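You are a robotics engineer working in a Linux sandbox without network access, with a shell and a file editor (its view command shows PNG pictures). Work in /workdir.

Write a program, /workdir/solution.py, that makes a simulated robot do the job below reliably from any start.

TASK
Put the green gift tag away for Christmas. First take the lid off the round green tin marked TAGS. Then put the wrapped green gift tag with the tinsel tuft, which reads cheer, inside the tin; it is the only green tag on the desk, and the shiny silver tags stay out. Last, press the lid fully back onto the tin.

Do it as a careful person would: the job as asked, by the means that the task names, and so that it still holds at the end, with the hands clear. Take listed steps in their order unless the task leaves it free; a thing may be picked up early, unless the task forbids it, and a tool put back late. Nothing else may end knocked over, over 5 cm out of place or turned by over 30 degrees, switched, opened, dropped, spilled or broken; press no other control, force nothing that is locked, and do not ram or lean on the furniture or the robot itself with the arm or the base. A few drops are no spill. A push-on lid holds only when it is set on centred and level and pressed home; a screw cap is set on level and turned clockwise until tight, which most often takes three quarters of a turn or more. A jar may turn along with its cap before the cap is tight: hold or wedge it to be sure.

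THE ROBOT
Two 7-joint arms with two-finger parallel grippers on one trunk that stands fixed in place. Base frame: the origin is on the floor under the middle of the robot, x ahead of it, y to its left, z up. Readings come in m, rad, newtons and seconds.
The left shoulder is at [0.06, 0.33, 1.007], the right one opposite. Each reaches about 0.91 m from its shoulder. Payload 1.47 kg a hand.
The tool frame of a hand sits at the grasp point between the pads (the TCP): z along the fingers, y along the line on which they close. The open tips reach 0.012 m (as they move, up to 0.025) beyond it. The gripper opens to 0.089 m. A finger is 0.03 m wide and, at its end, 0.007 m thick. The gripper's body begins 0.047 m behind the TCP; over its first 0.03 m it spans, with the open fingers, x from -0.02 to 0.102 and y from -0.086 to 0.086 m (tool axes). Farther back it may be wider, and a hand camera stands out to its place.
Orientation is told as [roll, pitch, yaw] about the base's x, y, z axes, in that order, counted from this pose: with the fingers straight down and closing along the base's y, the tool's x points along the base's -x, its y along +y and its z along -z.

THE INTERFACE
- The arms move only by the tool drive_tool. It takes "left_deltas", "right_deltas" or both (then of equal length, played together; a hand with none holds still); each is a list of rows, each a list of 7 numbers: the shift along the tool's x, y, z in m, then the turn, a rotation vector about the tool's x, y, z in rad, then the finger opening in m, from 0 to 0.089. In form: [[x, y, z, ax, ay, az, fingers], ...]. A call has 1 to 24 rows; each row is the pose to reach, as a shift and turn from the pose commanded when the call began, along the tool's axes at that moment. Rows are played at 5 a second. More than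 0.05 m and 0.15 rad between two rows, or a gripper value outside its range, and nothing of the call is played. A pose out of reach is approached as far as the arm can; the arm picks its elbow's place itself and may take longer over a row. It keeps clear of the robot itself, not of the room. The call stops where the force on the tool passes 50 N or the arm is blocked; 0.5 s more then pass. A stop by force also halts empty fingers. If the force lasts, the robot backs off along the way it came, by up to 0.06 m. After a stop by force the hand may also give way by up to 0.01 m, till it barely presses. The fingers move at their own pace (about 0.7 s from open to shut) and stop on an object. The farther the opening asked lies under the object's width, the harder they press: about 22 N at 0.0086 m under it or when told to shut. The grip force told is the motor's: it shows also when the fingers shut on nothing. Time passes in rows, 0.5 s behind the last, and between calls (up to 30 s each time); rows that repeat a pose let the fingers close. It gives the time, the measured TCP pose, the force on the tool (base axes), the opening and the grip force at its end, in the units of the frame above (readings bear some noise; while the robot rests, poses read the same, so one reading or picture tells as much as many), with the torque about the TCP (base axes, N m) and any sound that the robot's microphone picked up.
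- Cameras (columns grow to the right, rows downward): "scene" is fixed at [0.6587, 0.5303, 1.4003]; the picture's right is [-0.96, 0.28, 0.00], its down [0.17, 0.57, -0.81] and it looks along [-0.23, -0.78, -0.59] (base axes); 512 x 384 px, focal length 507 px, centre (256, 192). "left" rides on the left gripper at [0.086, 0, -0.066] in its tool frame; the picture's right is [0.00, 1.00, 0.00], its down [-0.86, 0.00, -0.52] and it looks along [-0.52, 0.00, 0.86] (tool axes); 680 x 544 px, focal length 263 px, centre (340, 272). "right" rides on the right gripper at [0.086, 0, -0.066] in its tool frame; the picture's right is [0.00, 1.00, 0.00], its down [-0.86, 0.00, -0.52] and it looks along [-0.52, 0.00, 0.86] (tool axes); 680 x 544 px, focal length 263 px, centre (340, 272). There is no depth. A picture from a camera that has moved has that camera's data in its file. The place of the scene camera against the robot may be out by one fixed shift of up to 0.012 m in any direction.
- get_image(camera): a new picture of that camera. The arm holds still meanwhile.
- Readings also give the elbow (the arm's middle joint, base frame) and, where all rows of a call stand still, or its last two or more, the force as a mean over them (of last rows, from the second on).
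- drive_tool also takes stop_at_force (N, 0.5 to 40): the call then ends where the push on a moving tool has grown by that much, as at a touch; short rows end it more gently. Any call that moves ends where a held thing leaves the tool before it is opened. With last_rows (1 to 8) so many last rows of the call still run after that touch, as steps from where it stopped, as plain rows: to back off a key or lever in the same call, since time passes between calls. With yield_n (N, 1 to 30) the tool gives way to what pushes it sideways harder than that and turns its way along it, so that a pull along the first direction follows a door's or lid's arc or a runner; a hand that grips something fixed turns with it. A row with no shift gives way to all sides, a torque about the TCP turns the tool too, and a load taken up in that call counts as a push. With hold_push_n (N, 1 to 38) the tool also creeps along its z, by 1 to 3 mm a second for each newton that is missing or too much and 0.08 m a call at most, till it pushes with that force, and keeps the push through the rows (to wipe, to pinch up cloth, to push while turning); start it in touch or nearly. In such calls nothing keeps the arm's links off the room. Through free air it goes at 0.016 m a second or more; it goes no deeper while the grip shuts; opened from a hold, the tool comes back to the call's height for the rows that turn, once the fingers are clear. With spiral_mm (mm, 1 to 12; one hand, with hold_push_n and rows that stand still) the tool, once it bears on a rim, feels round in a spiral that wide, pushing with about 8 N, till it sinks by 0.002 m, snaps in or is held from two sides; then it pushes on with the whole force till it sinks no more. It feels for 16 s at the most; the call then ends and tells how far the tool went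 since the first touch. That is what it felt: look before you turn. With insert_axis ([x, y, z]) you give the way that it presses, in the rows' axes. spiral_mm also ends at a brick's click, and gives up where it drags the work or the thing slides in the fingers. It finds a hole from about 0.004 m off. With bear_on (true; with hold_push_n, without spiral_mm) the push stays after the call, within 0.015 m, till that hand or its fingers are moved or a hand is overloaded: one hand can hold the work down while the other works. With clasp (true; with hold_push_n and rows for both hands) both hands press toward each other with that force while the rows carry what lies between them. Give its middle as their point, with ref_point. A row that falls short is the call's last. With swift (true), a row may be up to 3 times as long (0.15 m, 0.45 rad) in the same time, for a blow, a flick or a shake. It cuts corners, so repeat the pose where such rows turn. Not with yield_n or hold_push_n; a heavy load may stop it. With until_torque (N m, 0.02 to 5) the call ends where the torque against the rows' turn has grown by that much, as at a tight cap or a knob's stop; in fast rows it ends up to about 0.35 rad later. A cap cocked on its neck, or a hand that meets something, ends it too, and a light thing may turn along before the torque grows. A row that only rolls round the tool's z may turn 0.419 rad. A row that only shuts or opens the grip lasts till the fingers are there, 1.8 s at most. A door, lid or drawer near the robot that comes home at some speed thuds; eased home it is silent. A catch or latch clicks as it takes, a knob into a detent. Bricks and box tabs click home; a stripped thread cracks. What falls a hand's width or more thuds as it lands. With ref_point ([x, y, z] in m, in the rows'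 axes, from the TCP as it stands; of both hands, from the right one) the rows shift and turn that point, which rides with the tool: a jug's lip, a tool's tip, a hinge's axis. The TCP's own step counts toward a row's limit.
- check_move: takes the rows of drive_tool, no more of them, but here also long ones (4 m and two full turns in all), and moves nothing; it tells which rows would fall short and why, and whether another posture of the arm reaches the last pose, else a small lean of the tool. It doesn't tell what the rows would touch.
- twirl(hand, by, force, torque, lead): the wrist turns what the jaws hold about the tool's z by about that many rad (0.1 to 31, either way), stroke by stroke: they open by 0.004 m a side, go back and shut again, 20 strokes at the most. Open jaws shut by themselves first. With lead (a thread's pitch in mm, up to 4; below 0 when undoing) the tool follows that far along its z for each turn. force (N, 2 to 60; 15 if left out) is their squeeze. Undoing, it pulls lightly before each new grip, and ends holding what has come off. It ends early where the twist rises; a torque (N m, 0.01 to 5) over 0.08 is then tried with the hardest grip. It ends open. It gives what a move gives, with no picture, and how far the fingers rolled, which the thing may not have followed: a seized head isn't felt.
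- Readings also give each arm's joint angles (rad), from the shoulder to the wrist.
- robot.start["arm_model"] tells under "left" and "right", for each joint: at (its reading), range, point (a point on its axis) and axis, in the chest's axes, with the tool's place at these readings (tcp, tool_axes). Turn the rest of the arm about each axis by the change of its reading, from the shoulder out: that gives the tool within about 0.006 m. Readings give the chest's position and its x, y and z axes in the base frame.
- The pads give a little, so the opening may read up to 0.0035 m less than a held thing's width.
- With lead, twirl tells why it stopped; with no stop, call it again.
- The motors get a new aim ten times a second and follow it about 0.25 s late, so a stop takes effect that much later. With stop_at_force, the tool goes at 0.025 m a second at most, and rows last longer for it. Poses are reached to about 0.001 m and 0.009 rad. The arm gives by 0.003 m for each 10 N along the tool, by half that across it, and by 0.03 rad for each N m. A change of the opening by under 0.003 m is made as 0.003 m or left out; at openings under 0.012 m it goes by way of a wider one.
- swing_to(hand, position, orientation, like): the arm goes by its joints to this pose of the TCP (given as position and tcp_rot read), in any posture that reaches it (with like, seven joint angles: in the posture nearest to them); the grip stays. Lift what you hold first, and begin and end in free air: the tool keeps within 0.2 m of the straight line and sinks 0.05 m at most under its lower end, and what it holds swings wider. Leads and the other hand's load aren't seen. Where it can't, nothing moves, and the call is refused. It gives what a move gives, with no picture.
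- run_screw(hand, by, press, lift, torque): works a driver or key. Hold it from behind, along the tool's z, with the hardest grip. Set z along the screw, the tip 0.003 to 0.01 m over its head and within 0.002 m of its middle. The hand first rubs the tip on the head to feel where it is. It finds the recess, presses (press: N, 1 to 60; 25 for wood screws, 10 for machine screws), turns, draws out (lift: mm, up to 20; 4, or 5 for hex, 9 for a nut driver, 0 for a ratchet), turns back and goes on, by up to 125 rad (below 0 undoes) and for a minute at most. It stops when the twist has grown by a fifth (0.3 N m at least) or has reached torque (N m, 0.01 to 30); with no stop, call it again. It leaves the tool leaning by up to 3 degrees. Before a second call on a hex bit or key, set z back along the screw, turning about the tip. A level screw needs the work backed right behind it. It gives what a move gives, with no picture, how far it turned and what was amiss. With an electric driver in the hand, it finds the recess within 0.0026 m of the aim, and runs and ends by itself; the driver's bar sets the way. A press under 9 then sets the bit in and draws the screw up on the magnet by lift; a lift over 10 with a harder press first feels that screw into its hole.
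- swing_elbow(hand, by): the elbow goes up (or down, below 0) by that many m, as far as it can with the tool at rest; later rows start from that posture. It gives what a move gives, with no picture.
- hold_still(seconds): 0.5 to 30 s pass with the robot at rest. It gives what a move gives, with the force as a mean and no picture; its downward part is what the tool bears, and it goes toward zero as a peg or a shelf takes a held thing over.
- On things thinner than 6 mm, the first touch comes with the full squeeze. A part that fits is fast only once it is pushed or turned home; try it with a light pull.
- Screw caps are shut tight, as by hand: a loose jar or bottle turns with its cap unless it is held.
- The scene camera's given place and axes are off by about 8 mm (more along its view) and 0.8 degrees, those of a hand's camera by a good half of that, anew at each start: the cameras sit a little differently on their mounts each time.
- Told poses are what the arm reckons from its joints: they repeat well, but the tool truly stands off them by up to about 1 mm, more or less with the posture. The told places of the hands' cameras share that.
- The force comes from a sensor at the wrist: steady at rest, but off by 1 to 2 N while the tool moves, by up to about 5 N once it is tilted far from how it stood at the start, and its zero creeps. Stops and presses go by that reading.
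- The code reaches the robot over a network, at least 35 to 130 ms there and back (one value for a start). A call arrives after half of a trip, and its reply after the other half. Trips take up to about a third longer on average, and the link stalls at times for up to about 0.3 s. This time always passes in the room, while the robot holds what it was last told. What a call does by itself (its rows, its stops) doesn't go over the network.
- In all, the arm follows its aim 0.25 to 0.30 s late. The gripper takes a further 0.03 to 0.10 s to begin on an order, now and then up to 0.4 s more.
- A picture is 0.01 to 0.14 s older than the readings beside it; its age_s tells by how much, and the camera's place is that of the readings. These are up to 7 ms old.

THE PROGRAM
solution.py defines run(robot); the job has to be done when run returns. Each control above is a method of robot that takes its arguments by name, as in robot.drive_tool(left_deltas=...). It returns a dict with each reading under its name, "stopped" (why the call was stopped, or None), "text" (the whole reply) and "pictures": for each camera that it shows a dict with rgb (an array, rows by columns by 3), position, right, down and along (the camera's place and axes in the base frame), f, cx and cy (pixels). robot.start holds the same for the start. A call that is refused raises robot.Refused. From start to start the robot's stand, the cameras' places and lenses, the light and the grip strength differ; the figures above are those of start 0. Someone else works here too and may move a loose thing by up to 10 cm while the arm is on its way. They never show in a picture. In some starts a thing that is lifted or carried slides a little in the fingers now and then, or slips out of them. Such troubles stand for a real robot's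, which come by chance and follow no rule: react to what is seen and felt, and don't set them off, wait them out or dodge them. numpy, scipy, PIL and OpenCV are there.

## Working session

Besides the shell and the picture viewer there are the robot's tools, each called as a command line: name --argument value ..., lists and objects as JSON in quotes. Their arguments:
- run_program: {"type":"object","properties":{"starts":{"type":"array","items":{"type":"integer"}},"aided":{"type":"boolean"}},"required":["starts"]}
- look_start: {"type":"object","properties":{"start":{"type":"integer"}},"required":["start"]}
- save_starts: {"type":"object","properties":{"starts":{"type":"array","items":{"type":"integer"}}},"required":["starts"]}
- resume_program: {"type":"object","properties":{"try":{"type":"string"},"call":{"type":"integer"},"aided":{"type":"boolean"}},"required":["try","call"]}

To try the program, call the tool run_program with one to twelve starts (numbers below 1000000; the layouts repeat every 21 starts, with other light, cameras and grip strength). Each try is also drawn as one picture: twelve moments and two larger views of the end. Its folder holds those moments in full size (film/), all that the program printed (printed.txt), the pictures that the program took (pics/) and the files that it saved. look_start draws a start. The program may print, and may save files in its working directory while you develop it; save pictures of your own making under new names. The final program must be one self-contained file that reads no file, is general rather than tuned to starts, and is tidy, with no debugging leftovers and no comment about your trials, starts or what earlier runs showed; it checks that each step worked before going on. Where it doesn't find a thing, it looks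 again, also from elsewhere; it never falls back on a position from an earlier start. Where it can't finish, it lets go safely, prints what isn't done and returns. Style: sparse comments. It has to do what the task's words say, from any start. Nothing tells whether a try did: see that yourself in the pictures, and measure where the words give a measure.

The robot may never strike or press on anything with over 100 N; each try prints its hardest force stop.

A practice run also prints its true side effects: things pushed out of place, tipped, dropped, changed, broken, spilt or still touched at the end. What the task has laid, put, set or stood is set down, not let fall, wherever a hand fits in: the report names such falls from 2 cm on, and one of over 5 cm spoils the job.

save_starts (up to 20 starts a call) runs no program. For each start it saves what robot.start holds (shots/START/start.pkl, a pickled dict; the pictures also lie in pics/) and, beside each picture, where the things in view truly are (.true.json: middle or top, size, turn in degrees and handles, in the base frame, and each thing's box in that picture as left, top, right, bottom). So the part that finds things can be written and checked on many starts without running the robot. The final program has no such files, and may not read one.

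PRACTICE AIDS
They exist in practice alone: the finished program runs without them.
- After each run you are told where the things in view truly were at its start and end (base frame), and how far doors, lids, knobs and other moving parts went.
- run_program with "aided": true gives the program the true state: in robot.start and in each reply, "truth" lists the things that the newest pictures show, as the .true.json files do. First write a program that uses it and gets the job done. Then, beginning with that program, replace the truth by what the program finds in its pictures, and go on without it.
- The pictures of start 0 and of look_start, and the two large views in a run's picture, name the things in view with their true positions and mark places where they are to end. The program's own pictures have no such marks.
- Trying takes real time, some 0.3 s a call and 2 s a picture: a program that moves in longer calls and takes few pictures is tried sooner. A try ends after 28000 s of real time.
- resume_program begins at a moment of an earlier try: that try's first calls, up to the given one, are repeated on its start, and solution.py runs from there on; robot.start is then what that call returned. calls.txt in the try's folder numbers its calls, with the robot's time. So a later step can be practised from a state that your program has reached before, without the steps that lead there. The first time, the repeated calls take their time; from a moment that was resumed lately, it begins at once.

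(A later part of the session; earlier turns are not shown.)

run_program --starts '[420000,420001,420003,420004,420006,420007,420012,420014,420016,420017,420019,420020]'

```text
start 420000: the program ran to its end; ended at 136 s after 90 calls; force stops 0; side effects: none; picture: runs/036_start420000/film.png
truly, at the start (base frame, m): tag tin middle [0.62, -0.15, 0.801], turned -90.0 degrees; gift tag middle [0.6, 0.09, 0.833], turned -90.0 degrees; lid middle [0.62, -0.15, 0.847], turned -90.0 degrees; pearl beads jar middle [0.6, 0.09, 0.792], turned -90.0 degrees
truly, at the end (base frame, m): tag tin middle [0.619, -0.15, 0.801], turned -90.0 degrees; gift tag middle [0.643, -0.16, 0.768], turned -119.0 degrees; lid middle [0.619, -0.15, 0.847], turned -91.0 degrees
truly, parts that move: cover of the winter card turns from 0 (shut) to 170 (open) degrees: -0 at the start, -0 to -0 on the way, -0 at the end
Done.

start 420001: the program ran to its end; ended at 133 s after 89 calls; force stops 0; side effects: none; picture: runs/036_start420001/film.png
truly, at the start (base frame, m): tag tin middle [0.57, -0.05, 0.801], turned -90.0 degrees; gift tag middle [0.55, 0.19, 0.833], turned -90.0 degrees; pearl beads jar middle [0.55, 0.19, 0.792], turned -90.0 degrees; lid middle [0.57, -0.05, 0.847], turned -90.0 degrees
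truly, at the end (base frame, m): tag tin middle [0.569, -0.05, 0.801], turned -90.0 degrees; gift tag middle [0.594, -0.06, 0.768], turned -119.0 degrees; lid middle [0.569, -0.05, 0.847], turned -90.0 degrees; jar lid middle [0.55, 0.19, 0.822], turned -90.0 degrees; pearl beads jar middle [0.55, 0.19, 0.792], turned -90.0 degrees
truly, parts that move: cover of the winter card turns from 0 (shut) to 170 (open) degrees: -0 at the start, -0 to -0 on the way, -0 at the end
Done.

start 420003: the program ran to its end; ended at 156 s after 110 calls; force stops 0; side effects: none; picture: runs/036_start420003/film.png
truly, at the start (base frame, m): tag tin middle [0.62, -0.15, 0.801], turned -90.0 degrees; gift tag middle [0.6, 0.09, 0.833], turned -90.0 degrees; lid middle [0.62, -0.15, 0.847], turned -90.0 degrees; pearl beads jar middle [0.6, 0.09, 0.792], turned -90.0 degrees
truly, at the end (base frame, m): tag tin middle [0.62, -0.15, 0.801], turned -90.0 degrees; gift tag middle [0.644, -0.158, 0.768], turned -119.0 degrees; lid middle [0.62, -0.15, 0.847], turned -90.0 degrees
truly, parts that move: cover of the winter card turns from 0 (shut) to 170 (open) degrees: -0 at the start, -0 to -0 on the way, -0 at the end
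Setback: the fingers are empty.
Setback: the fingers are empty.
Done.

start 420004: the program ran to its end; ended at 126 s after 90 calls; force stops 0; side effects: none; picture: runs/036_start420004/film.png
truly, at the start (base frame, m): tag tin middle [0.57, -0.05, 0.801], turned -90.0 degrees; gift tag middle [0.55, 0.19, 0.833], turned -90.0 degrees; lid middle [0.57, -0.05, 0.847], turned -90.0 degrees; jar lid middle [0.55, 0.19, 0.822], turned -90.0 degrees; pearl beads jar middle [0.55, 0.19, 0.792], turned -90.0 degrees
truly, at the end (base frame, m): tag tin middle [0.569, -0.052, 0.801], turned -90.0 degrees; gift tag middle [0.593, -0.063, 0.768], turned -119.0 degrees; lid middle [0.569, -0.052, 0.847], turned -89.0 degrees; jar lid middle [0.55, 0.19, 0.822], turned -90.0 degrees; pearl beads jar middle [0.55, 0.19, 0.792], turned -90.0 degrees
truly, parts that move: cover of the winter card turns from 0 (shut) to 170 (open) degrees: -0 at the start, -0 to -0 on the way, -0 at the end
Done.

start 420006: the program ran to its end; ended at 134 s after 90 calls; force stops 0; side effects: none; picture: runs/036_start420006/film.png
truly, at the start (base frame, m): tag tin middle [0.62, -0.15, 0.801], turned -90.0 degrees; gift tag middle [0.6, 0.09, 0.833], turned -90.0 degrees; pearl beads jar middle [0.6, 0.09, 0.792], turned -90.0 degrees; lid middle [0.62, -0.15, 0.847], turned -90.0 degrees
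truly, at the end (base frame, m): tag tin middle [0.621, -0.15, 0.801], turned -90.0 degrees; gift tag middle [0.645, -0.16, 0.768], turned -117.0 degrees; lid middle [0.621, -0.15, 0.847], turned -91.0 degrees
truly, parts that move: cover of the winter card turns from 0 (shut) to 170 (open) degrees: -0 at the start, -0 to -0 on the way, -0 at the end
Done.

start 420007: the program ran to its end; ended at 132 s after 88 calls; force stops 0; side effects: none; picture: runs/036_start420007/film.png
truly, at the start (base frame, m): tag tin middle [0.57, -0.05, 0.801], turned -90.0 degrees; gift tag middle [0.55, 0.19, 0.833], turned -90.0 degrees; lid middle [0.57, -0.05, 0.847], turned -90.0 degrees; pearl beads jar middle [0.55, 0.19, 0.792], turned -90.0 degrees
truly, at the end (base frame, m): tag tin middle [0.57, -0.05, 0.801], turned -90.0 degrees; gift tag middle [0.594, -0.06, 0.768], turned -119.0 degrees; lid middle [0.57, -0.05, 0.847], turned -91.0 degrees; jar lid middle [0.55, 0.19, 0.822], turned -90.0 degrees; pearl beads jar middle [0.55, 0.19, 0.792], turned -90.0 degrees
truly, parts that move: cover of the winter card turns from 0 (shut) to 170 (open) degrees: -0 at the start, -0 to -0 on the way, -0 at the end
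Done.

start 420012: the program ran to its end; ended at 130 s after 90 calls; force stops 0; side effects: none; picture: runs/036_start420012/film.png
truly, at the start (base frame, m): tag tin middle [0.62, -0.1, 0.801], turned -90.0 degrees; gift tag middle [0.6, 0.14, 0.833], turned -90.0 degrees; pearl beads jar middle [0.6, 0.14, 0.792], turned -90.0 degrees; lid middle [0.62, -0.1, 0.847], turned -90.0 degrees
truly, at the end (base frame, m): tag tin middle [0.62, -0.101, 0.801], turned -90.0 degrees; gift tag middle [0.644, -0.112, 0.768], turned -120.0 degrees; lid middle [0.62, -0.101, 0.847], turned -96.0 degrees
truly, parts that move: cover of the winter card turns from 0 (shut) to 170 (open) degrees: -0 at the start, -0 to -0 on the way, -0 at the end
Setback: the fingers are empty.
Done.

start 420014: the program ran to its end; ended at 142 s after 91 calls; force stops 0; side effects: none; picture: runs/036_start420014/film.png
truly, at the start (base frame, m): tag tin middle [0.62, -0.1, 0.801], turned -90.0 degrees; gift tag middle [0.6, 0.14, 0.833], turned -90.0 degrees; lid middle [0.62, -0.1, 0.847], turned -90.0 degrees; pearl beads jar middle [0.6, 0.14, 0.792], turned -90.0 degrees
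truly, at the end (base frame, m): tag tin middle [0.62, -0.102, 0.801], turned -90.0 degrees; gift tag middle [0.645, -0.114, 0.768], turned -118.0 degrees; lid middle [0.62, -0.102, 0.847], turned -90.0 degrees
truly, parts that move: cover of the winter card turns from 0 (shut) to 170 (open) degrees: -0 at the start, -0 to -0 on the way, -0 at the end
Done.

start 420016: the program ran to its end; ended at 132 s after 89 calls; force stops 0; side effects: none; picture: runs/036_start420016/film.png
truly, at the start (base frame, m): tag tin middle [0.62, -0.1, 0.801], turned -90.0 degrees; gift tag middle [0.6, 0.14, 0.833], turned -90.0 degrees; lid middle [0.62, -0.1, 0.847], turned -90.0 degrees; pearl beads jar middle [0.6, 0.14, 0.792], turned -90.0 degrees
truly, at the end (base frame, m): tag tin middle [0.62, -0.1, 0.801], turned -90.0 degrees; gift tag middle [0.644, -0.111, 0.768], turned -119.0 degrees; lid middle [0.62, -0.1, 0.847], turned -94.0 degrees
truly, parts that move: cover of the winter card turns from 0 (shut) to 170 (open) degrees: -0 at the start, -0 to -0 on the way, -0 at the end
Done.

start 420017: the program ran to its end; ended at 136 s after 88 calls; force stops 0; side effects: none; picture: runs/036_start420017/film.png
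truly, at the start (base frame, m): tag tin middle [0.62, -0.1, 0.801], turned -90.0 degrees; gift tag middle [0.6, 0.14, 0.833], turned -90.0 degrees; lid middle [0.62, -0.1, 0.847], turned -90.0 degrees; pearl beads jar middle [0.6, 0.14, 0.792], turned -90.0 degrees
truly, at the end (base frame, m): tag tin middle [0.619, -0.101, 0.801], turned -90.0 degrees; gift tag middle [0.644, -0.11, 0.768], turned -119.0 degrees; lid middle [0.619, -0.101, 0.847], turned -90.0 degrees
truly, parts that move: cover of the winter card turns from 0 (shut) to 170 (open) degrees: -0 at the start, -0 to -0 on the way, -0 at the end
Done.

start 420019: the program ran to its end; ended at 134 s after 91 calls; force stops 0; side effects: none; picture: runs/036_start420019/film.png
truly, at the start (base frame, m): tag tin middle [0.62, -0.1, 0.801], turned -90.0 degrees; gift tag middle [0.6, 0.14, 0.833], turned -90.0 degrees; lid middle [0.62, -0.1, 0.847], turned -90.0 degrees; pearl beads jar middle [0.6, 0.14, 0.792], turned -90.0 degrees
truly, at the end (base frame, m): tag tin middle [0.621, -0.1, 0.801], turned -90.0 degrees; gift tag middle [0.645, -0.112, 0.768], turned -120.0 degrees; lid middle [0.621, -0.099, 0.848], turned -90.0 degrees
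truly, parts that move: cover of the winter card turns from 0 (shut) to 170 (open) degrees: -0 at the start, -0 to -0 on the way, -0 at the end
Done.

start 420020: the program ran to its end; ended at 134 s after 91 calls; force stops 0; side effects: none; picture: runs/036_start420020/film.png
truly, at the start (base frame, m): tag tin middle [0.62, -0.1, 0.801], turned -90.0 degrees; gift tag middle [0.6, 0.14, 0.833], turned -90.0 degrees; lid middle [0.62, -0.1, 0.847], turned -90.0 degrees; pearl beads jar middle [0.6, 0.14, 0.792], turned -90.0 degrees
truly, at the end (base frame, m): tag tin middle [0.62, -0.101, 0.801], turned -90.0 degrees; gift tag middle [0.645, -0.112, 0.768], turned -118.0 degrees; lid middle [0.62, -0.101, 0.847], turned -89.0 degrees
truly, parts that move: cover of the winter card turns from 0 (shut) to 170 (open) degrees: -0 at the start, -0 to -0 on the way, -0 at the end
Done.
```

```bash
cd /workdir/runs && python3 - <<'E'
import glob,os
from PIL import Image,ImageDraw
runs=['034_start220','035_start2311','036_start420003','036_start420012']
W,H=136,109
rows=[]
for r in runs:
    fs=sorted(glob.glob(r+'/pics/*right.png'))
    print(r,[os.path.basename(f)[:3] for f in fs])
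    rows.append(fs)
n=11
im=Image.new('RGB',(W*n,(H*2+8)*len(runs)))
d=ImageDraw.Draw(im)
for j,fs in enumerate(rows):
    for i,f in enumerate(fs[:2*n]):
        x,y=(i%n)*W,j*(2*H+8)+(i//n)*H
        im.paste(Image.open(f).resize((W,H)),(x,y)); d.text((x+2,y+2),os.path.basename(f)[:3],fill='yellow')
im.save('/workdir/dev/slips.png')
E
for r in 034_start220 035_start2311 036_start420003 036_start420012 036_start420020; do echo $r; grep get_image $r/calls.txt | awk '{printf "%s@%s ",$1,$2}'; echo; done
```

```text
034_start220 ['000', '002', '008', '011', '013', '030', '034', '036', '037', '040', '044', '053', '068', '072', '075', '086', '096', '098', '112']
035_start2311 ['000', '002', '008', '011', '013', '029', '033', '035', '036', '039', '042', '051', '067', '071', '074', '086', '095', '097', '111']
036_start420003 ['000', '002', '008', '011', '013', '029', '032', '035', '036', '038', '042', '051', '066', '070', '073', '087', '089', '093', '096', '107', '116', '118', '131']
036_start420012 ['000', '002', '008', '011', '013', '027', '030', '033', '034', '036', '040', '049', '067', '071', '074', '085', '093', '096', '109']
034_start220
1@0.1 2@0.3 3@0.5 7@6.8 8@7.5 10@9.6 12@12.1 25@33.6 28@36.8 30@39.1 31@39.4 33@43.7 36@48.8 43@62.9 55@83.7 58@86.8 61@89.3 70@103.3 78@112.6 80@114.0 92@130.3 
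035_start2311
1@0.1 2@0.3 3@0.5 7@6.4 8@6.7 10@8.8 12@11.2 24@31.4 27@36.5 29@38.8 30@39.0 32@43.0 35@47.8 42@62.8 55@86.0 58@89.0 61@92.0 70@105.7 78@115.5 80@116.7 91@132.5 
036_start420003
1@0.1 2@0.3 3@0.6 7@7.1 8@7.3 10@9.4 12@11.9 24@31.9 27@36.0 29@38.2 30@38.4 32@42.1 35@46.4 42@60.5 54@82.2 57@85.2 60@88.4 71@104.3 73@106.6 76@109.6 79@112.6 88@126.1 96@135.5 98@137.3 109@153.0 
036_start420012
1@0.1 2@0.3 3@0.6 7@6.8 8@7.1 10@9.3 12@11.7 22@28.9 25@32.4 27@34.7 28@34.8 30@38.9 33@43.7 40@58.1 54@82.3 57@85.3 60@87.8 69@101.6 76@110.7 78@111.9 89@127.5 
036_start420020
1@0.1 2@0.4 3@0.7 7@6.8 8@7.2 10@9.4 12@12.6 27@36.3 28@36.6 30@40.6 33@45.1 41@60.8 53@83.3 56@87.1 59@90.9 68@104.2 76@113.7 78@115.1 90@131.6 
```

View /workdir/dev/slips.png

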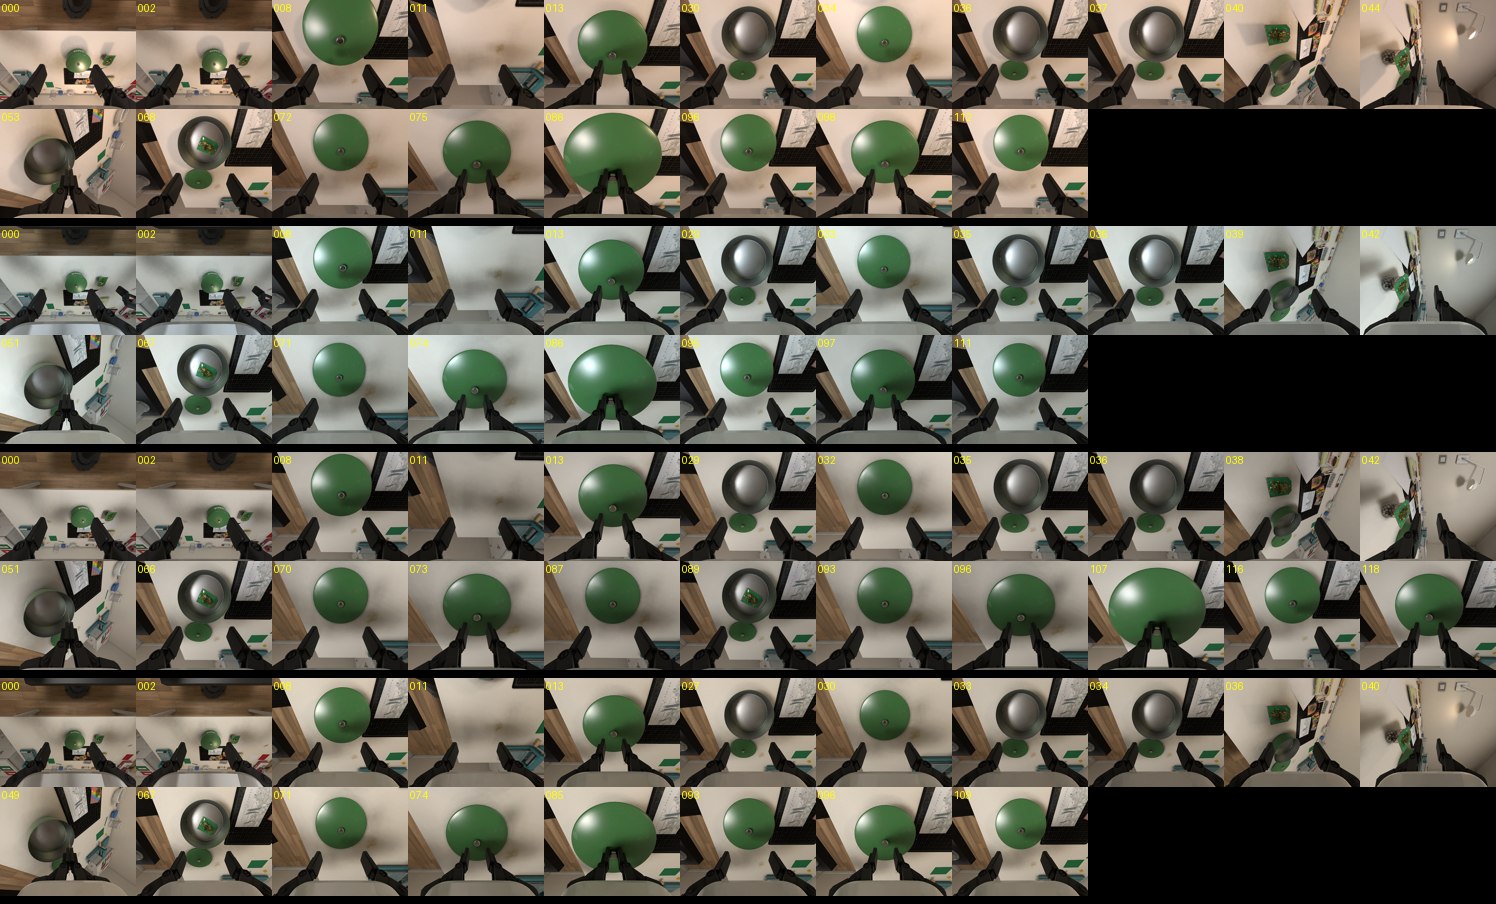

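```bash
cd /workdir && cmp solution.py runs/036_start420020/solution.py && echo same; grep -nE "open\(|pickle|truth|DEV|import " solution.py; grep -n "#" solution.py
```

```text
same
7:from contextlib import suppress
8:from itertools import combinations, product
9:from typing import NamedTuple
11:import cv2
12:import numpy as np
13:from numpy.linalg import norm
14:from scipy.optimize import least_squares
15:from scipy.signal import fftconvolve
16:from scipy.spatial.transform import Rotation
25:# The robot
29:WIDE, STRADDLE = 0.089, 0.04  # finger openings
30:TIP = 0.0245  # reach of nearly shut fingertips beyond the TCP
31:KNUCKLE = 0.045  # how far the linkage of a finger stands out from its pad
33:# Handling; headings and dips in degrees
34:PRESS = 30  # N on the lid
35:BITE = 0.24  # share of the tag's length that lies between the fingers
36:GRIP_INSET = 0.006  # from the tag's side to the middle of the fingers
39:EDGE_Y = 0.13  # where the wrist has room between the desk and the trunk
41:# Sizes in m. The tin's origin is the middle of its rim, the lid's that of its shoulder.
44:LID_HOME = 0.002  # the shoulder of a shut lid over the rim
49:CARD_FACE = CARD - 0.0012 * np.sign(CARD)  # the green inside the red border
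52:CELL = 0.003  # pitch of the top-down maps
55:# Geometry
131:# Vision
428:# Motion
528:# The job
534:        self.desk = None  # height of the desk top
535:        self.shut_touch = None  # height of the TCP when the fingertips rest on the shut lid
536:        self.tin = self.lid = self.tag = self.jar = None  # poses as last seen
537:        self.parking = None  # pose of the hand at which what it holds can be put down
612:    # Finding the tin
626:    # The lid
715:    # The tag
768:                # The tag turns with the fingers only while it slides.
```

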